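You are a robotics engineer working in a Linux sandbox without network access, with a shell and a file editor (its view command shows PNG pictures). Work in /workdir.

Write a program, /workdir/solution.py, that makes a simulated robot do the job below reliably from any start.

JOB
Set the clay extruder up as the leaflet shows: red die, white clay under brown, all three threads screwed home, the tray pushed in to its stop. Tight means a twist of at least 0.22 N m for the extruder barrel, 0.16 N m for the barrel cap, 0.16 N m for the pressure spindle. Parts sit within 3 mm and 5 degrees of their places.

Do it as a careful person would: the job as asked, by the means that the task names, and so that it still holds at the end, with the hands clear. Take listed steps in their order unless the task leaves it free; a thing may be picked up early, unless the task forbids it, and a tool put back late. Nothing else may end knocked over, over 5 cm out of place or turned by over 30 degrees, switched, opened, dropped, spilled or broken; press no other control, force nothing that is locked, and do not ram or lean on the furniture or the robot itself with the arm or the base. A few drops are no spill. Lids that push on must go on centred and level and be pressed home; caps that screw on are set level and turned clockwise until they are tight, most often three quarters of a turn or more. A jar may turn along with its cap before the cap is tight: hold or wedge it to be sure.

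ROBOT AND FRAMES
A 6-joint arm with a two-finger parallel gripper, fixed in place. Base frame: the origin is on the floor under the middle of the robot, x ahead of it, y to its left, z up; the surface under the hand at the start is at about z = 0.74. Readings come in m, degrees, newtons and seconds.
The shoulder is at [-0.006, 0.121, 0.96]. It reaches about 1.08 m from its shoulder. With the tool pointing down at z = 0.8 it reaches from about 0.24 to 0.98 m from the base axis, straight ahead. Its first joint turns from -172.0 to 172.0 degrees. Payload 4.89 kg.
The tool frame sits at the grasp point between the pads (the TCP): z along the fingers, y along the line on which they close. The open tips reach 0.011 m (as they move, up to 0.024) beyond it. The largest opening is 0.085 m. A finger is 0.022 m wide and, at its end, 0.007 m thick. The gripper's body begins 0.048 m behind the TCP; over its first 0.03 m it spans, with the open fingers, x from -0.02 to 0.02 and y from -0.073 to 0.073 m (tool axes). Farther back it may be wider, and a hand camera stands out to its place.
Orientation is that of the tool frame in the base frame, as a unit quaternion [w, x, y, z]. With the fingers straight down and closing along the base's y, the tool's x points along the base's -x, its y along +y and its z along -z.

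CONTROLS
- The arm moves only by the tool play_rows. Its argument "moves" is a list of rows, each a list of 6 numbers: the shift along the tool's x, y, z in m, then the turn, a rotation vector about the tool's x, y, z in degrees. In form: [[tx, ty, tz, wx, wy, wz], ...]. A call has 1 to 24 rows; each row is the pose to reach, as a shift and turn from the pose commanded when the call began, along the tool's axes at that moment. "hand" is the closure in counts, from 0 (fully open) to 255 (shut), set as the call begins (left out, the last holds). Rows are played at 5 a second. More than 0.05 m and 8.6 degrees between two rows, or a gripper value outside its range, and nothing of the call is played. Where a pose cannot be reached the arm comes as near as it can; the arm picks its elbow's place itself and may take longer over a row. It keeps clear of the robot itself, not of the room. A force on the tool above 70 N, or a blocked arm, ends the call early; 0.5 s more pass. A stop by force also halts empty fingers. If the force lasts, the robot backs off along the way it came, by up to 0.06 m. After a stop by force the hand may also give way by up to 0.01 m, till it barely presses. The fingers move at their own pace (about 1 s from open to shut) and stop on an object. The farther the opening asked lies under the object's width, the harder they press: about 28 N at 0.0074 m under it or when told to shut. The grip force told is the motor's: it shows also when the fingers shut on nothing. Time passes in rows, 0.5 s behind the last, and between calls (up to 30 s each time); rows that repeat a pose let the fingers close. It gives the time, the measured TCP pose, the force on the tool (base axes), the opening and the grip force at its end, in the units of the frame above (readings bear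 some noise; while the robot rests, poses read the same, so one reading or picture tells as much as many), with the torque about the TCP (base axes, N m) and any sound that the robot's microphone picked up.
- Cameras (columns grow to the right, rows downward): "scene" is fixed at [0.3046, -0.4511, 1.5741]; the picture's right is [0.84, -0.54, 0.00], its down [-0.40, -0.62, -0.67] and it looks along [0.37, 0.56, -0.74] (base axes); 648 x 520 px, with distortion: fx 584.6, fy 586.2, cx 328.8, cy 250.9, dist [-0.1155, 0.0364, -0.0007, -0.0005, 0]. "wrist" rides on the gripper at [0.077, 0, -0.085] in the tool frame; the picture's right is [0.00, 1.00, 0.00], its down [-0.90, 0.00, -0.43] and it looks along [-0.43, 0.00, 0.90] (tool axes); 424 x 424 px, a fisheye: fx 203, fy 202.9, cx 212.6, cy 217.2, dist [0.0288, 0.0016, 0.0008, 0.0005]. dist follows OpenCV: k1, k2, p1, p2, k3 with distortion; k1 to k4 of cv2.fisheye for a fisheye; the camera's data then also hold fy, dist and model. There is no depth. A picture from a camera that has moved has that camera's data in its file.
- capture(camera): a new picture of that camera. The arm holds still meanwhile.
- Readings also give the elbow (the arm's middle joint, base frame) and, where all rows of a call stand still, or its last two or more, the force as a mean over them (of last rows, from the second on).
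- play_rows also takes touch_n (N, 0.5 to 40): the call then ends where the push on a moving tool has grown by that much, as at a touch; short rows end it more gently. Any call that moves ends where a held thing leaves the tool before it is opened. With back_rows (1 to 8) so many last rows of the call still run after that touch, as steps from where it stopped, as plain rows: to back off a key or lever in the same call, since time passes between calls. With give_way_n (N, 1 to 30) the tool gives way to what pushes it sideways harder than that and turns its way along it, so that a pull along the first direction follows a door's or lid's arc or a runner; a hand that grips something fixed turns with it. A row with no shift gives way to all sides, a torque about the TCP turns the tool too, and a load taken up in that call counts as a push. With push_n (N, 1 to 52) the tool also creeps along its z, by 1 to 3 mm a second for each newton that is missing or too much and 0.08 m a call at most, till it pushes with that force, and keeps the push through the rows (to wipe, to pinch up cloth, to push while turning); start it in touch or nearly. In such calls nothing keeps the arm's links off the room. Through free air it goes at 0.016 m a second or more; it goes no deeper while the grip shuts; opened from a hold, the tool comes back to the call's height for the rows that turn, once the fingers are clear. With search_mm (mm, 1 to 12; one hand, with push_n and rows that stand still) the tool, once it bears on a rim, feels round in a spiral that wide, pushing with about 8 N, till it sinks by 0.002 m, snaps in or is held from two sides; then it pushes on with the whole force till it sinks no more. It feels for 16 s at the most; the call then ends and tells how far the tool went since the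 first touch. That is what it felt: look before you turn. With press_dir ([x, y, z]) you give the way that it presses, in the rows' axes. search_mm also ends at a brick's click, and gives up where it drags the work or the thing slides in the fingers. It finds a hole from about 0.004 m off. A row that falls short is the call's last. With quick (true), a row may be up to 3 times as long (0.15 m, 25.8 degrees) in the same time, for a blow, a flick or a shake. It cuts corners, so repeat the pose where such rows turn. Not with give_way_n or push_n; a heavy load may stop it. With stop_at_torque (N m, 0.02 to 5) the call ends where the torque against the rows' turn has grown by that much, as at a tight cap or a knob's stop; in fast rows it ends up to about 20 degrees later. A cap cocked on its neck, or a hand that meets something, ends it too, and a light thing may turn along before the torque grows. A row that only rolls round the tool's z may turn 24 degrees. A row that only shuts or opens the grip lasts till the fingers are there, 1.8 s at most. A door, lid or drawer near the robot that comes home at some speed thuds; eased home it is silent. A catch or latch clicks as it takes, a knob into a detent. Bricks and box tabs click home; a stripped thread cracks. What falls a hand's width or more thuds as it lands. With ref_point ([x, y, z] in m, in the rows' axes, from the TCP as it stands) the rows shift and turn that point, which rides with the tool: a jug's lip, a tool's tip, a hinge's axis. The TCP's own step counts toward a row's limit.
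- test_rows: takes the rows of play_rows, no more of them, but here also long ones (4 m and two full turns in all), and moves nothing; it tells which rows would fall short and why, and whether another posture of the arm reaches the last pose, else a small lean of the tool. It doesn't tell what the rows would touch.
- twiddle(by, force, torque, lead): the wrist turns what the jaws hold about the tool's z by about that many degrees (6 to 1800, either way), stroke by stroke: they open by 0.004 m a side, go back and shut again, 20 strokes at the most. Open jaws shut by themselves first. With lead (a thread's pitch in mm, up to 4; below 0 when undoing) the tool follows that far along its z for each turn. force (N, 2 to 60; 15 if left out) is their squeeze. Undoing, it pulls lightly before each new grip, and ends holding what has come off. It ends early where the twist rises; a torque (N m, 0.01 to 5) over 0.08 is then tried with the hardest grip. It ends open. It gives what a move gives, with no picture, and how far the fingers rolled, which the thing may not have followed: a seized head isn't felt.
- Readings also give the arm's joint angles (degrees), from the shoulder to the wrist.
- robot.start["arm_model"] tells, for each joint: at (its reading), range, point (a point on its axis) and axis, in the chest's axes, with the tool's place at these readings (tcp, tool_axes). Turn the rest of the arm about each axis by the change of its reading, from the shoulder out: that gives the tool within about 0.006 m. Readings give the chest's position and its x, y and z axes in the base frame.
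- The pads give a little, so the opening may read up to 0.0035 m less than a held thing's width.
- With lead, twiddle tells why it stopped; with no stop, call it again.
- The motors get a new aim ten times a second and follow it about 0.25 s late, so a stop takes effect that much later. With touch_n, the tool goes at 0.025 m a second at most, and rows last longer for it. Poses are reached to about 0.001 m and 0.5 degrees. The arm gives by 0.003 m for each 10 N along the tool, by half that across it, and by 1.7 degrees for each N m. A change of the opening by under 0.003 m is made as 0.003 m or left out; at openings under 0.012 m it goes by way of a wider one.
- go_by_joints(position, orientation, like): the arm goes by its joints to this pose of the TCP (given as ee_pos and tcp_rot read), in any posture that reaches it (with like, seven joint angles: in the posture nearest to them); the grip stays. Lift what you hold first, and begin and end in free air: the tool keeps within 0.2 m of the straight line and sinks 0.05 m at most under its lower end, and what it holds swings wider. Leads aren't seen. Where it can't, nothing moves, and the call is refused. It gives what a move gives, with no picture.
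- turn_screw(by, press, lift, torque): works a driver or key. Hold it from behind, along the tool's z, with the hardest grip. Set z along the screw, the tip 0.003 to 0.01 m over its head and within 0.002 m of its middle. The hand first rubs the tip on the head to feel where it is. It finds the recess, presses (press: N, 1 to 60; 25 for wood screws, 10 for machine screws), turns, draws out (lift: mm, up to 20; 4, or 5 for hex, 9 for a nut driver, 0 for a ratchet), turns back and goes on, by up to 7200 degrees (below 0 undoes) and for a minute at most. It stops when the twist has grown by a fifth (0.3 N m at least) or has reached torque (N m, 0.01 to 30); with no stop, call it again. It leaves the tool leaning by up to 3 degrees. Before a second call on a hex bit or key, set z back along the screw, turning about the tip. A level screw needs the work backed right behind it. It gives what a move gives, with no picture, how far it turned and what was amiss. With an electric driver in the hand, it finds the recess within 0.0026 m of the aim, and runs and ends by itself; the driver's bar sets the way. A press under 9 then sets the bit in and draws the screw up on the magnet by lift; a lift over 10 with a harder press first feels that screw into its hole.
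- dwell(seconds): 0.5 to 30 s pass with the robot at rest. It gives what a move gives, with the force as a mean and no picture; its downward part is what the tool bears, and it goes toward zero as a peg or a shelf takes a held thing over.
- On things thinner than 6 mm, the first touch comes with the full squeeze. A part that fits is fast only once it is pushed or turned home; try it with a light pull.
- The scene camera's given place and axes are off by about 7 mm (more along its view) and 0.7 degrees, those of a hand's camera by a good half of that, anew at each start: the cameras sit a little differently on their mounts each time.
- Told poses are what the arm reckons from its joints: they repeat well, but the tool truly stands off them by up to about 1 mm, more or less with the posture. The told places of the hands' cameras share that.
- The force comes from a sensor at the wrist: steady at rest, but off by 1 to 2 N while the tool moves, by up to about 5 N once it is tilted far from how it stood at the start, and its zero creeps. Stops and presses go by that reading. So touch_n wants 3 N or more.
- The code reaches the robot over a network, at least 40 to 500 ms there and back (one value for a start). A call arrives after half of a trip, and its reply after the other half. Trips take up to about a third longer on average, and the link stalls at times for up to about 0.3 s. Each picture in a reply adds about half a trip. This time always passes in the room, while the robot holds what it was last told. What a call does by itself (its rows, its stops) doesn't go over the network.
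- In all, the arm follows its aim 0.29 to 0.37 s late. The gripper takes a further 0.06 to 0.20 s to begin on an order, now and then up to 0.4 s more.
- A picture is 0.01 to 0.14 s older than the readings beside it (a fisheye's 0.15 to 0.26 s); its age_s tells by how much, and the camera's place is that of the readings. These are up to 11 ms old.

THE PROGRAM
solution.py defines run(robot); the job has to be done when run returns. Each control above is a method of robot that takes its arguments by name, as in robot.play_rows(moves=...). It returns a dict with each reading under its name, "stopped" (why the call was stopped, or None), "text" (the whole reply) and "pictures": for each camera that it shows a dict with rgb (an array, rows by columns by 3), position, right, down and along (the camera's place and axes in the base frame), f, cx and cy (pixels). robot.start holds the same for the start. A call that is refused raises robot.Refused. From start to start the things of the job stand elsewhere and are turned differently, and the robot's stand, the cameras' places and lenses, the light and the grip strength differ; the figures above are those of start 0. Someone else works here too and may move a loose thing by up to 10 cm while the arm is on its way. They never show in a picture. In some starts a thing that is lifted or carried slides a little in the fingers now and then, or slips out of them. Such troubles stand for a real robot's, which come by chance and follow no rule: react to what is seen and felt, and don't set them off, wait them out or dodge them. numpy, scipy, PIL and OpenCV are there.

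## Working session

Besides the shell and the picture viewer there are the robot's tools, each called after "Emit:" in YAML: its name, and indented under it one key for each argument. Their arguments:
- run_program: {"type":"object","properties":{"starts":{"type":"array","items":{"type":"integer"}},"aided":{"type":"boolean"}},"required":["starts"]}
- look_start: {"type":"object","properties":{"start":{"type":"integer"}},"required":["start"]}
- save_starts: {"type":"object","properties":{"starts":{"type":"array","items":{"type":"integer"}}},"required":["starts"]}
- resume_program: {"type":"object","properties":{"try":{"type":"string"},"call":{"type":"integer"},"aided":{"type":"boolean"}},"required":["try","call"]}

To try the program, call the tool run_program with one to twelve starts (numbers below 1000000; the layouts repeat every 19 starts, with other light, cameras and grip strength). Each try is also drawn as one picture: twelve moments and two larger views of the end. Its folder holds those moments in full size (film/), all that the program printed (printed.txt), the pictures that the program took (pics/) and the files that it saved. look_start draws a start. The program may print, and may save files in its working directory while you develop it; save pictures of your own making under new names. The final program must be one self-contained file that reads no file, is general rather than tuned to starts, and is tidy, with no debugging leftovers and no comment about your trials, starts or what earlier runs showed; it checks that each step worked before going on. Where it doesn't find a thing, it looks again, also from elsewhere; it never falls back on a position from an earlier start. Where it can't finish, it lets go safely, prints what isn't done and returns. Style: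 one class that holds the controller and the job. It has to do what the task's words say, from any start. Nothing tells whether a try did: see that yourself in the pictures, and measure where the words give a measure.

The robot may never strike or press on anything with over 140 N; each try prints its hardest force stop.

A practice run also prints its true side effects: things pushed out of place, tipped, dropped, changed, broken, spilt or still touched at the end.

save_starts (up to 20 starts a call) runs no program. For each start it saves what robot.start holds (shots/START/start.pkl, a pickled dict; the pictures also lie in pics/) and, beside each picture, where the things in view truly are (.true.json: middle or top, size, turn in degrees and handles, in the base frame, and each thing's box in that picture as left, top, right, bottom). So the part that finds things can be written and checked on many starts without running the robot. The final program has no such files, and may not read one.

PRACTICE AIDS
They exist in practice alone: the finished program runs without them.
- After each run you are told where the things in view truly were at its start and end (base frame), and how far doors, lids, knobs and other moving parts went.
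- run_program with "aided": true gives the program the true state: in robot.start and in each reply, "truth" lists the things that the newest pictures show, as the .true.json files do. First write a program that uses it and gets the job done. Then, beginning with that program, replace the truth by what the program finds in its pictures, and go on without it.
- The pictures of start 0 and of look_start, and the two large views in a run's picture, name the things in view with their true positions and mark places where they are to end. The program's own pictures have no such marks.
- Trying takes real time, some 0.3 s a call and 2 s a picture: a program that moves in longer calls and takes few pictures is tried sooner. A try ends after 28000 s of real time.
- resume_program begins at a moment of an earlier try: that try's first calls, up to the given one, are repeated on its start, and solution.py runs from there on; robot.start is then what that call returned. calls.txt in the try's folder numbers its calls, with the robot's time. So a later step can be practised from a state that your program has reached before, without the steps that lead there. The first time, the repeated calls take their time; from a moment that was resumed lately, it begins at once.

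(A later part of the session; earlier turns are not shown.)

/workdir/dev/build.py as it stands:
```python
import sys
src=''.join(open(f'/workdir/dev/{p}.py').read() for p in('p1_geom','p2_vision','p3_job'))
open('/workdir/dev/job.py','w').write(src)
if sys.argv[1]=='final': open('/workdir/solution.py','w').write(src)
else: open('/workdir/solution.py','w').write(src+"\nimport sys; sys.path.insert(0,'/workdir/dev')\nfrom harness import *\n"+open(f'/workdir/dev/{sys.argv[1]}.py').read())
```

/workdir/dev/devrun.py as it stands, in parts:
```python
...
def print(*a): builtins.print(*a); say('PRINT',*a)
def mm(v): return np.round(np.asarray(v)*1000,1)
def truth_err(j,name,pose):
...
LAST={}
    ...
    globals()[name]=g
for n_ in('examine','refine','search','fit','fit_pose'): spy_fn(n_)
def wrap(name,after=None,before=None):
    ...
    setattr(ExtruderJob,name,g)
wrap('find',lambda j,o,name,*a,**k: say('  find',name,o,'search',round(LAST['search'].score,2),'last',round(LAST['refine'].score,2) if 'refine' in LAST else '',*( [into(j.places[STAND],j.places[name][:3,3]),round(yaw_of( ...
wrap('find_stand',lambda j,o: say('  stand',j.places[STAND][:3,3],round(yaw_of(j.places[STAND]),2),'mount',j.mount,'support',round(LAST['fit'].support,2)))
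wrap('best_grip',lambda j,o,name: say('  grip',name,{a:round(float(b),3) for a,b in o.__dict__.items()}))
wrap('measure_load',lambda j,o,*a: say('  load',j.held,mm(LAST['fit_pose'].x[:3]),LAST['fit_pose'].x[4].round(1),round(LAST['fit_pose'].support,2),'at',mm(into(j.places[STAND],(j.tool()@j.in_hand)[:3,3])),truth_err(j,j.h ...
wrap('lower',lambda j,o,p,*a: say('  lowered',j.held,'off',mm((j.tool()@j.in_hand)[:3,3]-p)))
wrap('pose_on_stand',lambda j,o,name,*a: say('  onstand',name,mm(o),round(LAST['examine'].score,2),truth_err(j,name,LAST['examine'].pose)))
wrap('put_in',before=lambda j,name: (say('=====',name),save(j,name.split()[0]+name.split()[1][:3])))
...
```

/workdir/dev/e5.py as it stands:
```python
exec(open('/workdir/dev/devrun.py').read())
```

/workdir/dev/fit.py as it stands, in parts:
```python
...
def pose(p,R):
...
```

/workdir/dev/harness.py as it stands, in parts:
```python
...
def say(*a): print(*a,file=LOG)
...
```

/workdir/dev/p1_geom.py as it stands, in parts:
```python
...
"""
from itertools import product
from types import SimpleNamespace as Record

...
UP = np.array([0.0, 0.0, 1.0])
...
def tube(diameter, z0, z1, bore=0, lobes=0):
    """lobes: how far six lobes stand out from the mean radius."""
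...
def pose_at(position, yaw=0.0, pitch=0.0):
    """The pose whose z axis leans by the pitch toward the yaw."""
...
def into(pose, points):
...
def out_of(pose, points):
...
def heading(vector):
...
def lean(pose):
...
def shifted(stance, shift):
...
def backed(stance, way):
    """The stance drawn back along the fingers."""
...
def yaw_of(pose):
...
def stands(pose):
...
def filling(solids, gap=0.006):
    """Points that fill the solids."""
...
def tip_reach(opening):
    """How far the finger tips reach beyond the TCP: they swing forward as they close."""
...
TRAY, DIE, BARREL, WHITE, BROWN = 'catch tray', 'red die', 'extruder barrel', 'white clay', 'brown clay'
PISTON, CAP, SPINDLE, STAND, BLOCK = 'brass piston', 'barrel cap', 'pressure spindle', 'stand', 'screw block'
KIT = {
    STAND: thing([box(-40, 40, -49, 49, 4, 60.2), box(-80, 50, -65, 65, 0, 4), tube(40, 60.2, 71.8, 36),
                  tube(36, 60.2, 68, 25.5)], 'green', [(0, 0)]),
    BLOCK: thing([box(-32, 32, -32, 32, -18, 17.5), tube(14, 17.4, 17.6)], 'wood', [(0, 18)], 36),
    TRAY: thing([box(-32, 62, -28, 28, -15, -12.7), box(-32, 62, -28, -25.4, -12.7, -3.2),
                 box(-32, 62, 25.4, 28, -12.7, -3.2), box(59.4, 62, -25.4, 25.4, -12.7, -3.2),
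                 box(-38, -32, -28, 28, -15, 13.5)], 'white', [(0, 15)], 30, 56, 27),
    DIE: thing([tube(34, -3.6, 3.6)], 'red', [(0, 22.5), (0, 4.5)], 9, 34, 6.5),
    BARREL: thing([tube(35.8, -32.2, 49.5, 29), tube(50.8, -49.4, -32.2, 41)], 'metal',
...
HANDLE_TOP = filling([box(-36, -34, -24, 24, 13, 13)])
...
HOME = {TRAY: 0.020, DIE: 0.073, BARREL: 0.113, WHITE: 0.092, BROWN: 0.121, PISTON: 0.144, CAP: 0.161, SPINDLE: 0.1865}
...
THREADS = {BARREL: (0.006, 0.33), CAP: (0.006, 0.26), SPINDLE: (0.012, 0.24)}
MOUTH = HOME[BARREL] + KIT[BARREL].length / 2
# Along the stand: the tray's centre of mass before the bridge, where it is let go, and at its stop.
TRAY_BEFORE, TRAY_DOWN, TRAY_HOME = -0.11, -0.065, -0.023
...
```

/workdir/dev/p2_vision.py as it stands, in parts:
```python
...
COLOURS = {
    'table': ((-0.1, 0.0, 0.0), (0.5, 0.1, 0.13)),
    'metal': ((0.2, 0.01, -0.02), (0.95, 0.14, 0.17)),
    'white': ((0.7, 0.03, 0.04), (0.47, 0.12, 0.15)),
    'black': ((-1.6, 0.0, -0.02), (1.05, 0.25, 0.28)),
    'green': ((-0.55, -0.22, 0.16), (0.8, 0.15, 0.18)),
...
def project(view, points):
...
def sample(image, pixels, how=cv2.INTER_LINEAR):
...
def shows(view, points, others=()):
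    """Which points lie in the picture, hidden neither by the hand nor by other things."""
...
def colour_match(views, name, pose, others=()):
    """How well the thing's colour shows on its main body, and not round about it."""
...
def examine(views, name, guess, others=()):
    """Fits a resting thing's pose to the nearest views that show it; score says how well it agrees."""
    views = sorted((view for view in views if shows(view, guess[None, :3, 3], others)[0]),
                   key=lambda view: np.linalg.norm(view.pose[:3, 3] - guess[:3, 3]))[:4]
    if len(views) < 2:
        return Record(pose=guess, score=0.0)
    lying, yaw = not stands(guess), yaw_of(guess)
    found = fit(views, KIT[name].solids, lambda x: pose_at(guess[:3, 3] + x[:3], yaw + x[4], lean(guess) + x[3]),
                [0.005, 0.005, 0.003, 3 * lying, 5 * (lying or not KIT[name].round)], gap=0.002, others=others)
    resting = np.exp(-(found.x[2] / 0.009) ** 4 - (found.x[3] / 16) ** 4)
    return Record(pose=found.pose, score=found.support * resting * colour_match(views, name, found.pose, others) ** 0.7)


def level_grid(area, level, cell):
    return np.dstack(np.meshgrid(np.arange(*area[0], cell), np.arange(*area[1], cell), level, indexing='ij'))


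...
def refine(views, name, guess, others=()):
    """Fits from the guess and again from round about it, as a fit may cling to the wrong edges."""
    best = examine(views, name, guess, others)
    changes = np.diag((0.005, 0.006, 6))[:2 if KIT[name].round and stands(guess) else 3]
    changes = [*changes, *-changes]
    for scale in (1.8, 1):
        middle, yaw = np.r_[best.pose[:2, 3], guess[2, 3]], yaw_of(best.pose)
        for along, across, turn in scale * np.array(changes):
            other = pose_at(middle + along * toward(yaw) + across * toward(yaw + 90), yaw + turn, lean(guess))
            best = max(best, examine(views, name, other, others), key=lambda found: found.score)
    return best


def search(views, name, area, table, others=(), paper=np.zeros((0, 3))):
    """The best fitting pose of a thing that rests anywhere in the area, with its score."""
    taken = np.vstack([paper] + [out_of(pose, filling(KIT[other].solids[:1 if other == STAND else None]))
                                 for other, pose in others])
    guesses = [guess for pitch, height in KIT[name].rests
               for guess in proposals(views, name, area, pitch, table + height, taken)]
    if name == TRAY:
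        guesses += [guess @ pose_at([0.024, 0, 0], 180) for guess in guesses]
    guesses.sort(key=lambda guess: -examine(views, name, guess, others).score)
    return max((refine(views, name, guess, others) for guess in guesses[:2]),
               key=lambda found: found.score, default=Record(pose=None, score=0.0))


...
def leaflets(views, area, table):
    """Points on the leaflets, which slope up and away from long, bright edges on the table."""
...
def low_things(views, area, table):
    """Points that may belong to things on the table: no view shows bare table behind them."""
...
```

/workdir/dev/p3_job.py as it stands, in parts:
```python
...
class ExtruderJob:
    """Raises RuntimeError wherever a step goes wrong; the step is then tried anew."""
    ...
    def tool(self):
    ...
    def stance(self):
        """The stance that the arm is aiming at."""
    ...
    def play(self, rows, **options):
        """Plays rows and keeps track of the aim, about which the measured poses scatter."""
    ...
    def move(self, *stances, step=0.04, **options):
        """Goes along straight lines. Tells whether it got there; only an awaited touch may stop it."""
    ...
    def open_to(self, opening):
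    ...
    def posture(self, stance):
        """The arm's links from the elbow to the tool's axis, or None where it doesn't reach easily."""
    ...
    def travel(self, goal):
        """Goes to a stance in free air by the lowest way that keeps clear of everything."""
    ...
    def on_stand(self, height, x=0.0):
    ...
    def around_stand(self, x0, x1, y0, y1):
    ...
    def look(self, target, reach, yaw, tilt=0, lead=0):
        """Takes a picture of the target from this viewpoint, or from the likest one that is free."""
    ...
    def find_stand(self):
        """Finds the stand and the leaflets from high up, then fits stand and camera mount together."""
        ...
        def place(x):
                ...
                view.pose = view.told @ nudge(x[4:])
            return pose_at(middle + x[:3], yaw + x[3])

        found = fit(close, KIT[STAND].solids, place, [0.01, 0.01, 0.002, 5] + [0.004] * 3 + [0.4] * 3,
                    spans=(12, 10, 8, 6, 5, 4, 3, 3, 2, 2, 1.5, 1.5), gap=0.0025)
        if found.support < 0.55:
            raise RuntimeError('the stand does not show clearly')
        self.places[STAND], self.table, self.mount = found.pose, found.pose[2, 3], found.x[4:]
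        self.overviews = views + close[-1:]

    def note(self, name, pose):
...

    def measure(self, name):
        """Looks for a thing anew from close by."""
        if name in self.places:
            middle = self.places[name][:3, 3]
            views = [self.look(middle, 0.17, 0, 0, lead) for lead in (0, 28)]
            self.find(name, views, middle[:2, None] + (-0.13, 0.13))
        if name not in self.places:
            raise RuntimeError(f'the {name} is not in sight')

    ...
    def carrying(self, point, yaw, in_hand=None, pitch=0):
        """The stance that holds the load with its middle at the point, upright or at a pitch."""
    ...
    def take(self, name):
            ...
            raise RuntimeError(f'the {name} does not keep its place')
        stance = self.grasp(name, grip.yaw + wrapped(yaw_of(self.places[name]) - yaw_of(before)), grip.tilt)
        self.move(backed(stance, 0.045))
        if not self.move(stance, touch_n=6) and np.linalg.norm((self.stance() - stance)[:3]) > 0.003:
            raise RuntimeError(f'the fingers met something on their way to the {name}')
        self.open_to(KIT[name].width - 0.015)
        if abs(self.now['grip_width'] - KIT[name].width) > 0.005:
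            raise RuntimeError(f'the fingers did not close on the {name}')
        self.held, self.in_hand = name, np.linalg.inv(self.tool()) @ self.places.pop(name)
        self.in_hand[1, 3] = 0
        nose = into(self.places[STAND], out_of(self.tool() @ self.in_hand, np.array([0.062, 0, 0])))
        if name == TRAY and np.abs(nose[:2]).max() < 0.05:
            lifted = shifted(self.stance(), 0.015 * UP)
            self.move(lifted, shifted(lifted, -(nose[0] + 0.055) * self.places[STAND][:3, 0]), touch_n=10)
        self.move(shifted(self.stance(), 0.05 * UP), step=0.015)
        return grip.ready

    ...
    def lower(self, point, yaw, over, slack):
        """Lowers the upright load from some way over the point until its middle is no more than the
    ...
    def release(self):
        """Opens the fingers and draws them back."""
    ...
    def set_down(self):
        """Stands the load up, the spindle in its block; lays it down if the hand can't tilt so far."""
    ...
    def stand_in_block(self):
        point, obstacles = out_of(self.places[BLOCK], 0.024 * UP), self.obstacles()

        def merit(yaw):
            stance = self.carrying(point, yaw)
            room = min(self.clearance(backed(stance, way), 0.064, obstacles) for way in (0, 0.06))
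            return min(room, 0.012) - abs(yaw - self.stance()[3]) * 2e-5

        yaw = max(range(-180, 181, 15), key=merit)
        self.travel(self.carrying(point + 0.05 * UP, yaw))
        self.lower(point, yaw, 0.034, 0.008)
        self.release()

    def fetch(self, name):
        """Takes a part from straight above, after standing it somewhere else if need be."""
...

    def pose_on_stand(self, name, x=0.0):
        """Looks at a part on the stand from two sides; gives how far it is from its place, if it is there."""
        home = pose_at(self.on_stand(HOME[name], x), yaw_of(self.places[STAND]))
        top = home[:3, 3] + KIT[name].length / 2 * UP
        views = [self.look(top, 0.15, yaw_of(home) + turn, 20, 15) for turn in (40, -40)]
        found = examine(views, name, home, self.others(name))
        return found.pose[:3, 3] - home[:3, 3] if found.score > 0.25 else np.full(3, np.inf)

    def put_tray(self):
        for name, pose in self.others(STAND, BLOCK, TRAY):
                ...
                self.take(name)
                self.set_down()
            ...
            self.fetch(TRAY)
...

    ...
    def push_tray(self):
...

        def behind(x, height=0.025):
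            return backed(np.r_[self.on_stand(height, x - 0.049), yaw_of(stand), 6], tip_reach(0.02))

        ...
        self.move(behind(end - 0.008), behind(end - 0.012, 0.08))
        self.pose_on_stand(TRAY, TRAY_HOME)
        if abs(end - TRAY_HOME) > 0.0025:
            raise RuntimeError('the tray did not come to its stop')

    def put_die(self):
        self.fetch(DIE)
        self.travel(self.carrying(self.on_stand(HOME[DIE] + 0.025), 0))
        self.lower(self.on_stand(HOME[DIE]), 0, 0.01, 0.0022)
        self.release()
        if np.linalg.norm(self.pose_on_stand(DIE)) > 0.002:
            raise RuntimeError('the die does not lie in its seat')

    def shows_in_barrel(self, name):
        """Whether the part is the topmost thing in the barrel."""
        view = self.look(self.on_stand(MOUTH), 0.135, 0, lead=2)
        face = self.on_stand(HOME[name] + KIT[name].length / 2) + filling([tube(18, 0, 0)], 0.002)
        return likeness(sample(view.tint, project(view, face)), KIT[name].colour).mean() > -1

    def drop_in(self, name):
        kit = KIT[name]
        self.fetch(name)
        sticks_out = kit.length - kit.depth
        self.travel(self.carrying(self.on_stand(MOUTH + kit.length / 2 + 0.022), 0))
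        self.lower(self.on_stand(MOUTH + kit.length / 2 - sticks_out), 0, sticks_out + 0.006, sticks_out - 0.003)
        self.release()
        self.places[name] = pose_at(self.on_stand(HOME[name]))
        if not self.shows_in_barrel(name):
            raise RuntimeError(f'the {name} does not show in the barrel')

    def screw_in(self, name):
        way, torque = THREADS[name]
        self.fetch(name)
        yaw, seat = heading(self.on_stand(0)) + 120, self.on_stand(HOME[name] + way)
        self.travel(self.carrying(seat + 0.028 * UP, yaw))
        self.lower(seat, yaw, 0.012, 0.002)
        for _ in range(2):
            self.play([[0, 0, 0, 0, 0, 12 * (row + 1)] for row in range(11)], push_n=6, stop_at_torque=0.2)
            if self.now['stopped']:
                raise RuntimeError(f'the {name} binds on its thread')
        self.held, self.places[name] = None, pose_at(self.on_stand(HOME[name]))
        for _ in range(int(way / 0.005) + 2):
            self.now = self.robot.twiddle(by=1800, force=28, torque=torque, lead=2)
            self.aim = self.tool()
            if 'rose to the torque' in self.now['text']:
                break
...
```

View /workdir/tmp/leaf.png

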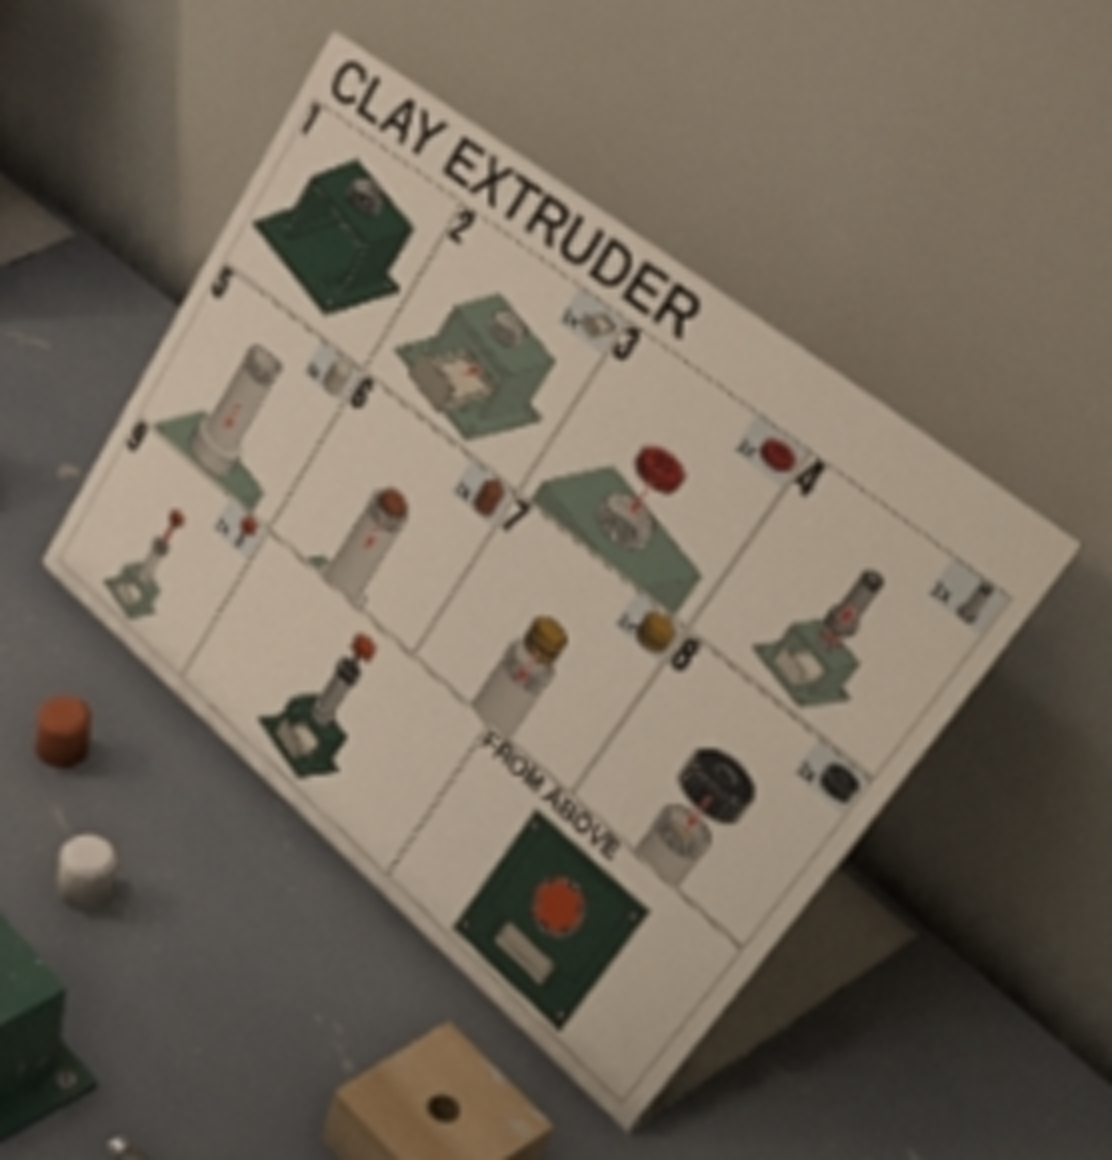

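```bash
cd /workdir && cat tmp/summ.txt | cut -c1-260 | head -60; ls runs | tail -20
```

```text
== 0 [0.3918, 0.334, 1.1069] [0.0, -0.001, 1.0, 0.001] [ 0.3046 -0.4511  1.5741] [0.0, -0.0, 0.9601]
   barrel cap [0.613, -0.156, 0.75] [0.047, 0.047, 0.02] 177.0 0 [0.74, 0.76] {}
   brass piston [0.844, -0.252, 0.748] [0.027, 0.027, 0.017] 148.0 0 [0.74, 0.757] {}
   brown clay roll [0.818, 0.125, 0.754] [0.025, 0.025, 0.029] 77.0 0 [0.74, 0.769] {}
   catch tray [0.637, 0.318, 0.755] [0.056, 0.1, 0.03] -160.0 0 [0.74, 0.77] {}
   extruder barrel [0.849, 0.313, 0.762] [0.051, 0.051, 0.1] -156.0 95 [0.733, 0.792] {}
   pressure spindle [0.694, -0.11, 0.761] [0.045, 0.043, 0.068] 1.0 90 [0.74, 0.783] {}
   roof beam [0.632, 0.427, 0.759] [0.104, 0.01, 0.01] 0.0 0 [0.754, 0.764] {}
   roof beam [0.632, 0.465, 0.759] [0.104, 0.01, 0.01] 0.0 0 [0.754, 0.764] {}
   square die [0.568, 0.135, 0.762] [0.034, 0.034, 0.009] -84.0 0 [0.758, 0.767] {}
   star die [0.632, 0.142, 0.762] [0.034, 0.034, 0.009] -84.0 0 [0.758, 0.767] {}
   white clay roll [0.775, 0.05, 0.754] [0.025, 0.025, 0.029] 10.0 0 [0.74, 0.769] {}
== 1 [0.3448, 0.3165, 1.0186] [0.0, 0.0, 1.0, 0.0] [-0.0193 -0.4586  1.4078] [0.0002, -0.0001, 0.9599]
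   barrel cap [0.6, -0.111, 0.75] [0.047, 0.047, 0.02] -7.0 0 [0.74, 0.76] {}
   brass piston [0.501, -0.217, 0.748] [0.027, 0.027, 0.017] -30.0 0 [0.74, 0.757] {}
   brown clay roll [0.392, -0.023, 0.754] [0.025, 0.025, 0.029] -178.0 0 [0.74, 0.769] {}
   catch tray [0.417, 0.263, 0.755] [0.056, 0.1, 0.03] 152.0 0 [0.74, 0.77] {}
   die board [0.649, 0.201, 0.749] [0.06, 0.19, 0.018] -98.0 0 [0.74, 0.758] {}
   extruder barrel [0.747, 0.322, 0.762] [0.051, 0.051, 0.1] 153.0 95 [0.733, 0.792] {}
   flat roof [0.655, 0.465, 0.75] [0.09, 0.054, 0.021] -90.0 0 [0.74, 0.761] {}
   pressure spindle [0.655, 0.068, 0.755] [0.045, 0.043, 0.068] -126.0 72 [0.716, 0.794] {}
   ribbed drying board [0.532, 0.465, 0.747] [0.11, 0.084, 0.014] -90.0 0 [0.74, 0.754] {}
   roof beam [0.532, 0.427, 0.759] [0.104, 0.01, 0.01] 0.0 0 [0.754, 0.764] {}
   roof beam [0.532, 0.465, 0.759] [0.104, 0.01, 0.01] 0.0 0 [0.754, 0.764] {}
   roof beam [0.532, 0.503, 0.759] [0.104, 0.01, 0.01] 0.0 0 [0.754, 0.764] {}
   square die [0.586, 0.21, 0.762] [0.034, 0.034, 0.009] -98.0 0 [0.758, 0.767] {}
   star die [0.649, 0.201, 0.762] [0.034, 0.034, 0.009] -98.0 0 [0.758, 0.767] {}
   white clay roll [0.687, 0.082, 0.754] [0.025, 0.025, 0.029] 163.0 0 [0.74, 0.769] {}
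== 2 [0.4408, 0.4275, 1.0699] [-0.001, 0.0, 1.0, 0.0] [ 0.2728 -0.4896  1.5397] [-0.0001, 0.0001, 0.9599]
   barrel cap [0.881, -0.005, 0.75] [0.047, 0.047, 0.02] 9.0 0 [0.74, 0.76] {}
   brass piston [0.815, 0.028, 0.748] [0.027, 0.027, 0.017] 39.0 0 [0.74, 0.757] {}
   brown clay roll [0.517, -0.091, 0.754] [0.025, 0.025, 0.029] -82.0 0 [0.74, 0.769] {}
   catch tray [0.599, 0.167, 0.755] [0.056, 0.1, 0.03] -74.0 0 [0.74, 0.77] {}
   extruder barrel [0.946, 0.236, 0.762] [0.051, 0.051, 0.1] 94.0 95 [0.733, 0.792] {}
   pressure spindle [0.561, 0.019, 0.761] [0.045, 0.043, 0.068] 166.0 90 [0.74, 0.783] {}
   ribbed drying board [0.682, 0.415, 0.747] [0.11, 0.084, 0.014] -90.0 0 [0.74, 0.754] {}
   roof beam [0.682, 0.377, 0.759] [0.104, 0.01, 0.01] 0.0 0 [0.754, 0.764] {}
   roof beam [0.682, 0.415, 0.759] [0.104, 0.01, 0.01] 0.0 0 [0.754, 0.764] {}
   roof beam [0.682, 0.453, 0.759] [0.104, 0.01, 0.01] 0.0 0 [0.754, 0.764] {}
   star die [0.787, 0.106, 0.762] [0.034, 0.034, 0.009] -88.0 0 [0.758, 0.767] {}
   white clay roll [0.796, -0.11, 0.754] [0.025, 0.025, 0.029] -137.0 0 [0.74, 0.769] {}
== 3 [0.5786, 0.1631, 1.1036] [0.0, 0.0, 1.0, 0.0] [0.2172 0.5049 1.3825] [-0.0001, 0.0002, 0.9601]
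   barrel cap [0.555, -0.037, 0.75] [0.047, 0.047, 0.02] -14.0 0 [0.74, 0.76] {}
   brass piston [0.674, -0.214, 0.748] [0.027, 0.027, 0.017] -137.0 0 [0.74, 0.757] {}
   brown clay roll [0.704, -0.165, 0.754] [0.025, 0.025, 0.029] -170.0 0 [0.74, 0.769] {}
   catch tray [0.552, 0.15, 0.755] [0.056, 0.1, 0.03] 63.0 0 [0.74, 0.77] {}
   coil die [0.841, 0.175, 0.762] [0.034, 0.034, 0.009] -100.0 0 [0.758, 0.767] {}
   die board [0.778, 0.186, 0.749] [0.06, 0.19, 0.018] -100.0 0 [0.74, 0.758] {}
   extruder barrel [0.816, 0.002, 0.762] [0.051, 0.051, 0.1] -147.0 95 [0.733, 0.792] {}
   pressure spindle [0.775, -0.335, 0.761] [0.045, 0.043, 0.068] 87.0 90 [0.74, 0.783] {}
   roof beam [0.682, 0.377, 0.759] [0.104, 0.01, 0.01] 0.0 0 [0.754, 0.764] {}
   roof beam [0.682, 0.415, 0.759] [0.104, 0.01, 0.01] 0.0 0 [0.754, 0.764] {}
   square die [0.716, 0.198, 0.762] [0.034, 0.034, 0.009] -100.0 0 [0.758, 0.767] {}
   star die [0.778, 0.186, 0.762] [0.034, 0.034, 0.009] -100.0 0 [0.758, 0.767] {}
   white clay roll [0.809, 0.087, 0.754] [0.025, 0.025, 0.029] -47.0 0 [0.74, 0.769] {}
== 4 [0.4402, -0.0164, 1.0192] [0.001, -0.001, 1.0, -0.001] [0.3036 0.7554 1.4031] [0.0001, -0.0002, 0.9599]
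   barrel cap [0.695, -0.201, 0.75] [0.047, 0.047, 0.02] -130.0 0 [0.74, 0.76] {}
   brass piston [0.446, -0.014, 0.748] [0.027, 0.027, 0.017] -41.0 0 [0.74, 0.757] {}
   brown clay roll [0.82, -0.016, 0.754] [0.025, 0.025, 0.029] -130.0 0 [0.74, 0.769] {}
   catch tray [0.499, 0.083, 0.755] [0.056, 0.1, 0.03] 14.0 0 [0.74, 0.77] {}
008_start0
009_start0
010_start0
011_start0
012_start0
013_start0
014_start0
015_start0
016_start19
016_start20
016_start21
016_start22
016_start23
016_start24
016_start25
016_start26
016_start27
016_start28
017_start1
018_start1
```

```bash
cd /workdir && grep -n -E "twid|search_mm|lowered|onstand|stop_at|PRINT|load " runs/018_start1/log.txt | sed 's/mean force: \[[^]]*\]//' | sed -E "s/'press_dir': \[[^]]*\]//" | cut -c1-420
```

```text
75:  onstand catch tray [inf inf inf] 0.0 err [-0.2  1.8 -0.2] ang 0
92:  load red die [ 0.   0.  -0.6] 0.0 0.84 at [-0.  -0.1 98.4] err [-0.2 -0.4  0.3] ang 0
95:73 play 4 {'push_n': 8, 'search_mm': 4, } t 183.3 [0.5648, 0.0239, 0.8361] j6 -14.4 F [0.9, 1.9, 0.7] [0.03, 0.11, -0.01] w 0.0336 36.0  the tool went since the first touch: [0.0001, -0.0016, 0.0001] stopped in row 4: it sank and bears again, or is held from two sides; the commanded pose is now the measured one
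97:  load red die [0. 0. 0.] 0.0 0.81 at [-0.2 -1.8 76.2] err [-0.4 -0.   0. ] ang 1
98:PRINT red die: the red die does not go in
142:  load red die [ 0.   0.  -0.3] 0.0 0.82 at [-0.5  0.  98.4] err [ 0.3 -0.2  0.2] ang 0
145:  lowered red die off [ 0.3 -0.1  1.8]
152:  onstand red die [-0.6 -0.1  0.2] 0.72 err [-0.8  0.7  0. ] ang 0
193:  load extruder barrel [0.  0.  0.3] 0.0 0.42 at [  0.7  -0.4 145.9] err [-0.5  0.3 -2.3] ang 0
196:  lowered extruder barrel off [-0.1 -0.2 -2. ]
197:143 play 11 {'push_n': 6, 'stop_at_torque': 0.2} t 344.3 [0.5658, 0.0249, 0.8995] j6 -3.0 F [1.8, -1.9, 4.4] [0.01, 0.08, 0.04] w 0.036 35.4
198:144 play 11 {'push_n': 6, 'stop_at_torque': 0.2} t 347.4 [0.5646, 0.0247, 0.8989] j6 128.9 F [-0.6, -3.9, 4.7] [0.09, 0.08, 0.04] w 0.036 35.9
199:145 twid 0 {'by': 1800, 'force': 28, 'torque': 0.33, 'lead': 2} t 422.8 [0.565, 0.0248, 0.8966] j6 16.3 F [0.5, 0.1, 0.0] [0.0, 0.06, -0.01] w 0.054 0.0  fingers rolled: 837.0 strokes: 7 stopped: the twist at the wrist rose to the torque asked for
206:  onstand extruder barrel [ 0.5 -0.1 -1.8] 0.49 err [ 0.3  0.6 -1.9] ang 0
223:  load white clay [0.  0.  0.5] 0.0 0.45 at [ -0.4  -0.1 198.7] err [ 0.4 -0.4 -0.4] ang 0
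226:  lowered white clay off [ 0.3  0.1 -0.6]
247:  load brown clay [ 0.   0.  -0.5] 0.0 0.6 at [ -0.1  -0.3 199.4] err [-0.3  0.4 -0.7] ang 0
250:  lowered brown clay off [ 0.3 -0.8  0.3]
271:  load brass piston [ 0.   0.  -1.2] 0.0 0.92 at [ -0.2   0.7 194.6] err [ 0.6  0.5 -1.6] ang 1
274:  lowered brass piston off [ 0.6 -0.3  3. ]
293:PRINT barrel cap: the barrel cap slipped out of the fingers
329:  load barrel cap [ 0.   0.  -1.6] 0.0 0.44 at [  0.3  -0.3 196.4] err [ 0.1 -0.6  1.3] ang 0
332:  lowered barrel cap off [ 0.3 -0.8  1.4]
333:241 play 11 {'push_n': 6, 'stop_at_torque': 0.2} t 613.9 [0.5646, 0.025, 0.9204] j6 -3.2 F [-3.1, 1.4, 5.4] [0.23, 0.18, 0.02] w 0.046 36.2
334:242 play 11 {'push_n': 6, 'stop_at_torque': 0.2} t 617.0 [0.5656, 0.0252, 0.9197] j6 128.9 F [2.2, 1.8, 5.2] [0.04, 0.1, 0.03] w 0.046 35.5
335:243 twid 0 {'by': 1800, 'force': 28, 'torque': 0.26, 'lead': 2} t 694.9 [0.5652, 0.0249, 0.9165] j6 -8.5 F [1.0, 0.1, -0.2] [0.01, 0.13, -0.02] w 0.0684 0.1  fingers rolled: 811.0 strokes: 7 stopped: the twist at the wrist rose to the torque asked for
342:  onstand barrel cap [ 0.4 -0.3 -0.8] 0.68 err [ 0.2  0.4 -0.9] ang 0
365:  load pressure spindle [ 0.2  0.  -0.3] 1.4 0.76 at [ 145.5 -169.6   92.9] err [ 0.2 -0.   0.7] ang 2
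368:  lowered pressure spindle off [ 0.8 -0.6  0.2]
385:  load pressure spindle [ 0.   0.  -1.7] 0.0 0.58 at [  0.2  -0.1 227.9] err [ 0.  -0.4  0.7] ang 1
388:  lowered pressure spindle off [ 0.1 -0.7 -0.2]
389:282 play 11 {'push_n': 6, 'stop_at_torque': 0.2} t 772.0 [0.5648, 0.025, 0.9728] j6 -3.1 F [0.5, -1.3, 5.5] [0.32, 0.26, 0.03] w 0.0428 35.8
390:283 play 11 {'push_n': 6, 'stop_at_torque': 0.2} t 775.2 [0.5655, 0.0252, 0.9723] j6 129.1 F [-1.8, 0.0, 7.3] [0.22, -0.05, 0.01] w 0.0428 35.6
391:284 twid 0 {'by': 1800, 'force': 28, 'torque': 0.24, 'lead': 2} t 844.6 [0.5653, 0.0248, 0.9698] j6 148.5 F [0.2, 0.2, -0.7] [0.0, 0.02, -0.03] w 0.064 0.0  fingers rolled: 920.0 strokes: 6
392:285 twid 0 {'by': 1800, 'force': 28, 'torque': 0.24, 'lead': 2} t 915.9 [0.5644, 0.0254, 0.9659] j6 148.3 F [0.0, -0.1, -0.3] [0.03, 0.0, -0.04] w 0.064 0.1  fingers rolled: 900.0 strokes: 6
393:286 twid 0 {'by': 1800, 'force': 28, 'torque': 0.24, 'lead': 2} t 942.3 [0.5651, 0.0246, 0.9667] j6 55.9 F [0.2, -0.3, -0.5] [0.05, 0.02, -0.02] w 0.064 0.0  fingers rolled: 79.0 strokes: 3 stopped: the twist at the wrist rose to the torque asked for
400:  onstand pressure spindle [inf inf inf] 0.12 err [ 3.8  0.7 -7.7] ang 0
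401:PRINT pressure spindle: the pressure spindle is tight but not home
422:PRINT pressure spindle: the pressure spindle is not in sight
443:PRINT pressure spindle: the pressure spindle is not in sight
464:PRINT pressure spindle: the pressure spindle is not in sight
465:PRINT Not done: pressure spindle
```

```bash
cd /workdir && cat dev/explib.py | head -40; tail -5 runs/018_start1/calls.txt | cut -c1-200; ls runs/018_start1
```

```text
NAMES={TRAY:'catch tray',DIE:'star die',BARREL:'extruder barrel',WHITE:'white clay roll',BROWN:'brown clay roll',PISTON:'brass piston',CAP:'barrel cap',SPINDLE:'pressure spindle',BLOCK:'screw block'}
def true_pose(t,name):
    yaw=t['yaw']+{TRAY:90,SPINDLE:-90}.get(name,0)
    return pose_at(np.array(t['centre'])-0.012*toward(yaw)*(name==TRAY),yaw,t['tilt'])
def tr(j,name):
    t=j.robot.truth.get(NAMES[name])
    if t: say('   truth',name,t['centre'],t['yaw'],t['tilt'],{a:b for a,b in t.items() if a not in('name','centre','size','yaw','tilt','foot_top_z','box')})
def st(*a): return np.array(a,float)
def measure(j,name,yaw=0,free=(.004,.004,.0005,1e-3,1e-3,1e-3),lead=20,d=0.16):
    j.travel(j.viewpoint(j.places[name][:3,3],d,yaw,0,lead)); v=j.capture()
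    o=fit_pose([v],KIT[name].solids,j.places[name],free); j.places[name]=o.pose; say('  measured',name,o.pose[:3,3],o.x[3:],round(o.support,2)); tr(j,name); return v
def inhand(j):
    v=j.capture(); T=j.tool()
    o=fit_pose([v],KIT[j.held].solids,T@j.in_hand,[.003,.001,.003,.5,5,.5],T[:3,:3]); say('  in hand',j.held,o.x[:3]*1000,o.x[3:],round(o.support,2),'prior',(T@j.in_hand)[:3,3]); tr(j,j.held); return np.linalg.inv(T)@o.pose
def take(j,name,point,yaw,tilt,width,extra=0.02,lift=0.04,squeeze=0.015):
    s=np.r_[point,yaw,tilt]; z=tool_at(s)[:3,2]; s=shifted(s,-z*tip_reach(width))
    j.open_to(width+extra); j.travel(shifted(s,-z*0.05)); j.capture(); j.move(s,touch_n=6)
    j.open_to(width-squeeze); j.held=name; j.in_hand=np.linalg.inv(j.tool())@j.places.pop(name); say('in_hand',j.in_hand[:3,3]); j.in_hand[1,3]=0
    j.move(shifted(j.stance(),lift*UP),step=0.015); inhand(j)
def top(j,name,yaw=0,**k):
    p=KIT[name]; take(j,name,j.places[name][:3,3]+UP*(p.length/2-p.depth),yaw,0,p.width,**k)
def over(j,point,yaw=0):
    a=j.in_hand[:3,2]; tilt=np.degrees(np.arctan2(-a[0],-a[2]))
    s=st(0,0,0,yaw,tilt); bottom=out_of(tool_at(s)@j.in_hand,-UP*KIT[j.held].length/2)
    return shifted(s,point-bottom)
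def bottom(j): 
    b=out_of(j.tool()@j.in_hand,-UP*KIT[j.held].length/2); say('   bottom rel stand',into(j.places[STAND],b)*1000)
333 1040.1 s capture
334 1044.0 s play_rows
335 1044.3 s capture
336 1047.0 s play_rows
337 1047.2 s capture
calls.txt
film
film.png
log.txt
pics
printed.txt
solution.py
state_barrelcap.pkl
state_brasspis.pkl
state_browncla.pkl
state_catchtra.pkl
state_extruderbar.pkl
state_pressurespi.pkl
state_reddie.pkl
state_whitecla.pkl
```

```bash
cd /workdir && cp dev/p3_job.py dev/p3_job_v1.py && python3 - <<'EOF'
import re
def sub(path, old, new, count=1):
    s=open(path).read()
    assert s.count(old)>=1, (path, old[:60])
    open(path,'w').write(s.replace(old,new,count))
P='dev/p3_job.py'
sub('dev/p1_geom.py', "9, 34, 6.5)", "9, 34, 6)")
sub('dev/p2_vision.py', """    views = sorted((view for view in views if shows(view, guess[None, :3, 3], others)[0]),
""", """    mark = out_of(guess, HANDLE_TOP.mean(0) * (name == TRAY))
    views = sorted((view for view in views if shows(view, mark[None], others)[0]),
""")
sub('dev/p2_vision.py', """    return Record(pose=found.pose, score=found.support * resting * colour_match(views, name, found.pose, others) ** 0.7)
""", """    return Record(pose=found.pose, score=found.support * resting * colour_match(views, name, found.pose, others) ** 0.7)


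def best_of(findings):
    return max(findings, key=lambda found: found.score, default=Record(pose=None, score=0.0))
""")
sub('dev/p2_vision.py', "best = max(best, examine(views, name, other, others), key=lambda found: found.score)", "best = best_of([best, examine(views, name, other, others)])")
sub('dev/p2_vision.py', """    return max((refine(views, name, guess, others) for guess in guesses[:2]),
               key=lambda found: found.score, default=Record(pose=None, score=0.0))
""", """    return best_of(refine(views, name, guess, others) for guess in guesses[:2])
""")
s=open(P).read()
a=s.index("        self.overviews = views + close[-1:]\n"); b=s.index("    def measure(self, name):")
s=s[:a]+'''        self.done = [STAND]
        self.survey(0, views + close[-1:])

    def note(self, name, pose):
        """Keeps a thing's pose, and drops the clutter that stood for it or for the die's board."""
        self.places[name] = pose
        gaps = KDTree(out_of(pose, KIT[name].points)[:, :2]).query(self.clutter[:, :2])[0]
        self.clutter = self.clutter[gaps > (0.045 if name == DIE else 0.015)]

    def likely_poses(self, name):
        """Where a thing last was, and where else but on the table it may have come to stand."""
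        poses = [self.places[name]] if name in self.places else []
        if name == SPINDLE and BLOCK in self.places:
            poses.append(self.places[BLOCK] @ pose_at(IN_BLOCK))
        if name == self.to_do()[0] and (name == DIE or name in THREADS):
            poses.append(pose_at(self.on_stand(HOME[name] + THREADS.get(name, (0,))[0] / 2)))
        turns = (0, 20, -20) if name == SPINDLE else (0,)
        return [pose @ pose_at([0, 0, 0], turn) for pose in poses for turn in turns[:None if stands(pose) else 1]]

    def find(self, name, views, area):
        """Looks for a thing at its likely poses, then all over the area. Tells whether it is there."""
        others, guesses = self.others(name), self.likely_poses(name)
        self.places.pop(name, None)
        found = best_of(refine(views, name, guess, others) for guess in guesses)
        if found.score < 0.5:
            elsewhere = search(views, name, area, self.table, others, self.paper)
            found = elsewhere if elsewhere.score > max(found.score, 0.33) else found
        if found.score > 0.25:
            for pitch, height in KIT[name].rests:
                if pitch == 0 and stands(found.pose) and abs(self.table + height - found.pose[2, 3]) < 0.0028:
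                    found.pose[2, 3] = self.table + height
            self.note(name, found.pose)
        return name in self.places

    def survey(self, wider, earlier=()):
        """Looks over the table round the stand for the loose parts and for what else is there."""
        self.open_to(0.085)
        views = list(earlier)
        for x, y in ((-0.19, -0.02), (-0.19, -0.27), (0.06, -0.27), (0.06, -0.02), (0.06, 0.24), (-0.19, 0.24)):
            spot = self.places[STAND][:3, 3] + (x - wider / 2, y + wider * np.sign(y), 0)
            views.append(self.look(spot, 0.3, 0))
        if earlier:
            self.paper = leaflets(views, self.around_stand(0.08, 0.4, -0.9, 0.9), self.table)
        self.clutter = low_things(views, self.around_stand(-0.3, 0.25, -0.5, 0.6), self.table)
        area = self.around_stand(-0.3 - wider, 0.3, -0.46 - wider, 0.44 + wider)
        for name in (STAND, BLOCK, TRAY, DIE, WHITE, BROWN, PISTON, CAP, SPINDLE, BARREL):
            if name in self.done:
                self.note(name, self.places[name])
            else:
                self.find(name, views, area)

'''+s[b:]
s=s.replace('''        self.held, self.in_hand = name, np.linalg.inv(self.tool()) @ self.places.pop(name)
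''','''        if name in THREADS and np.linalg.norm(self.places[name][:3, 3] - self.on_stand(HOME[name])) < 0.015:
            self.unscrew(name)
        self.held, self.in_hand = name, np.linalg.inv(self.tool()) @ self.places.pop(name)
''')
s=s.replace("out_of(self.places[BLOCK], 0.024 * UP)","out_of(self.places[BLOCK], IN_BLOCK)")
a=s.index("    def pose_on_stand("); b=s.index("    def put_tray(")
s=s[:a]+'''    def is_home(self, name):
        """Looks at a part on the stand from two sides. Tells whether it sits in its place."""
        home = pose_at(self.on_stand(HOME[name], TRAY_HOME * (name == TRAY)), yaw_of(self.places[STAND]))
        top = home[:3, 3] + KIT[name].length / 2 * UP
        views = [self.look(top, 0.15, yaw_of(home) + turn, 20, 15) for turn in (40, -40)]
        found = examine(views, name, home, self.others(name))
        return found.score > 0.25 and np.linalg.norm(found.pose[:3, 3] - home[:3, 3]) < 0.0022

'''+s[b:]
s=s.replace("        self.pose_on_stand(TRAY, TRAY_HOME)\n","")
s=s.replace("yaw_of(stand), 6], tip_reach(0.02))","yaw_of(stand), 12], tip_reach(0.02))")
a=s.index("    def put_die(")
s=s[:a]+'''    def put_die(self):
        self.fetch(DIE)
        self.travel(self.carrying(self.on_stand(HOME[DIE] + 0.025), 0))
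        self.lower(self.on_stand(HOME[DIE]), 0, 0.01, 0.0037)
        self.release()
        if not self.is_home(DIE):
            raise RuntimeError('the die does not lie in its seat')

    def shows_in_barrel(self, name):
        """Whether the part is the topmost thing in the barrel, where it is too dark to go by brightness."""
        view = self.look(self.on_stand(MOUTH), 0.135, 0, lead=2)
        face = self.on_stand(HOME[name] + KIT[name].length / 2) + filling([tube(18, 0, 0)], 0.002)
        hue = np.median(sample(view.tint, project(view, face)), axis=0)[1:]
        nearest = min((DIE, WHITE, BROWN, PISTON), key=lambda part: np.linalg.norm(hue - COLOURS[KIT[part].colour][0][1:]))
        return nearest == name

    def drop_in(self, name):
        if name in self.places:
            kit = KIT[name]
            sticks_out = kit.length - kit.depth
            self.fetch(name)
            self.travel(self.carrying(self.on_stand(MOUTH + kit.length / 2 + 0.022), 0))
            self.lower(self.on_stand(MOUTH + kit.length / 2 - sticks_out), 0, sticks_out + 0.006, sticks_out - 0.002)
            self.release()
        if not self.shows_in_barrel(name):
            raise RuntimeError(f'the {name} does not show in the barrel')
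        self.places[name] = pose_at(self.on_stand(HOME[name]))

    def twiddle(self, by, torque):
        self.now = self.robot.twiddle(by=by, force=28, torque=torque, lead=float(1000 * PITCH * np.sign(by)))
        self.aim = self.tool()

    def screw_in(self, name):
        """Sets a part on its thread and turns it until it is tight, which must take all its turns."""
        way, torque = THREADS[name]
        self.fetch(name)
        yaw, seat = heading(self.on_stand(0)) + 120, self.on_stand(HOME[name] + way)
        self.travel(self.carrying(seat + 0.028 * UP, yaw))
        self.lower(seat, yaw, 0.012, 0.0025)
        self.held, self.places[name], turned = None, pose_at(self.on_stand(HOME[name])), 0
        for _ in range(2):
            self.play([[0, 0, 0, 0, 0, 12 * (row + 1)] for row in range(11)], push_n=6, stop_at_torque=0.2)
            turned += 132
            if self.now['stopped']:
                raise RuntimeError(f'the {name} binds on its thread')
        for _ in range(5):
            self.twiddle(1800, torque)
            turned += self.now['fingers rolled']
            if 'rose to the torque' in self.now['text']:
                break
        else:
            raise RuntimeError(f'the {name} does not tighten')
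        if turned / 360 * PITCH < way - 0.0015:
            raise RuntimeError(f'the {name} is tight before it is home')
        self.open_to(KIT[name].width + 0.02)
        self.move(backed(self.stance(), 0.06))

    def unscrew(self, name):
        """Undoes the part between the fingers, which then hold it."""
        for _ in range(4):
            self.twiddle(-1800, 0.6)
            if self.now['grip_width'] < KIT[name].width + 0.003:
                self.places[name] = pose_at(self.tool()[:3, 3], self.stance()[3] + 30)
                self.places[name][2, 3] -= tip_reach(KIT[name].width) + KIT[name].length / 2 - KIT[name].depth
                return
        raise RuntimeError(f'the {name} does not come off')

    def let_go(self):
        """Puts down what the hand holds and draws it back."""
        if self.held:
            self.move(shifted(self.stance(), 0.04 * UP))
            self.set_down()
        else:
            self.open_to(min(self.now['grip_width'] + 0.016, 0.085))
            self.move(backed(self.stance(), 0.05))

    def put_in(self, name):
        if name == TRAY:
            self.put_tray()
        elif name == DIE:
            self.put_die()
        elif name in THREADS:
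            self.screw_in(name)
        else:
            self.drop_in(name)

    def to_do(self):
        return [name for name in (STAND, *HOME) if name not in self.done]

    def advance(self, failures):
        """Does the next step; after a failure it first frees the hand and looks round again."""
        name = self.to_do()[0]
        if failures:
            self.let_go()
        if name == STAND:
            return self.find_stand()
        if failures:
            self.survey(0.06 * ((failures - 1) % 3))
        self.put_in(name)
        self.done.append(name)

    def run(self):
        failures = 0
        while self.to_do() and failures < 6:
            try:
                self.advance(failures)
                failures = 0
            except (RuntimeError, self.robot.Refused) as trouble:
                print(f'Trouble with the {self.to_do()[0]}: {trouble}')
                failures += 1
        if self.to_do():
            print('Not done:', ', '.join(self.to_do()))
            with suppress(RuntimeError, self.robot.Refused):
                self.let_go()
        else:
            print('The extruder is set up.', self.is_home(TRAY))


def run(robot):
    ExtruderJob(robot).run()
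'''
open(P,'w').write(s)
sub('dev/p1_geom.py', "from itertools import product\n", "from contextlib import suppress\nfrom itertools import product\n")
sub('dev/p1_geom.py', "MOUTH = HOME", "PITCH = 0.002\nIN_BLOCK = 0.024 * UP\nMOUTH = HOME")
D='dev/devrun.py'
sub(D, """wrap('pose_on_stand',lambda j,o,name,*a: say('  onstand',name,mm(o),round(LAST['examine'].score,2),truth_err(j,name,LAST['examine'].pose)))""",
"""wrap('is_home',lambda j,o,name,*a: say('  onstand',name,o,mm(into(j.places[STAND],LAST['examine'].pose[:3,3])),round(LAST['examine'].score,2),truth_err(j,name,LAST['examine'].pose)))
wrap('shows_in_barrel',lambda j,o,name: say('  inbarrel',name,o,np.median(LAST['sample'],axis=0).round(2)))""")
sub(D, "('examine','refine','search','fit','fit_pose')", "('examine','refine','search','fit','fit_pose','sample')")
s=open(D).read()
a=s.index("wrap('find',"); b=s.index("wrap('find_stand'")
s=s[:a]+'''_refine=refine
def refine(*a,**k):
    o=_refine(*a,**k); LAST.setdefault('scores',[]).append(round(float(o.score),2)); return o
wrap('find',lambda j,o,name,*a,**k: say('  find',name,o,LAST['scores'],*( [mm(into(j.places[STAND],j.places[name][:3,3])),round(yaw_of(j.places[name])),round(lean(j.places[name])),truth_err(j,name,j.places[name])] if o else [])),before=lambda j,*a: LAST.update(scores=[]))
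wrap('survey',before=lambda j,w,*a: say('-- survey',w,'stand',j.places[STAND][:3,3],round(yaw_of(j.places[STAND]),2),'mount',j.mount,'support',round(LAST['fit'].support,2)))
'''+s[s.index("wrap('best_grip'"):]
open(D,'w').write(s)
EOF
cat dev/e5.py; ls dev/resume.txt 2>/dev/null; python3 dev/build.py e5 && python3 -c "import ast;ast.parse(open('solution.py').read())"
```

```text
exec(open('/workdir/dev/devrun.py').read())
```

```bash
cd /workdir && python3 - <<'EOF'
P='dev/p3_job.py'; s=open(P).read()
s=s.replace('''            self.open_to(min(self.now['grip_width'] + 0.016, 0.085))
            self.move(backed(self.stance(), 0.05))
''','''            self.open_to(min(self.now['grip_width'] + 0.016, 0.085))
            if self.posture(backed(self.stance(), 0.05)) is not None:
                self.move(backed(self.stance(), 0.05))
''')
open(P,'w').write(s)
EOF
python3 dev/build.py e5; cat > dev/lg3.sh <<'EOF'
#!/bin/bash
# shortest log: only job-level lines
for d in "$@"; do echo "## $d"; grep -E '^(PRINT|Traceback|[A-Za-z]*Error|  File|-- |  (grip|onstand|inbarrel|lowered))|search_mm|twid' $d/log.txt | sed -E 's/^[0-9]+ twid.*(fingers rolled.*)/  twid \1/; s/^[0-9]+ play.*(the tool went.*)/  search \1/; s/; the commanded pose is now the measured one//; s/stopped: the twist at the wrist rose to the torque asked for/TIGHT/' | cut -c1-${W:-200}; done
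EOF
chmod +x dev/lg3.sh
```

```text
(no output)
```

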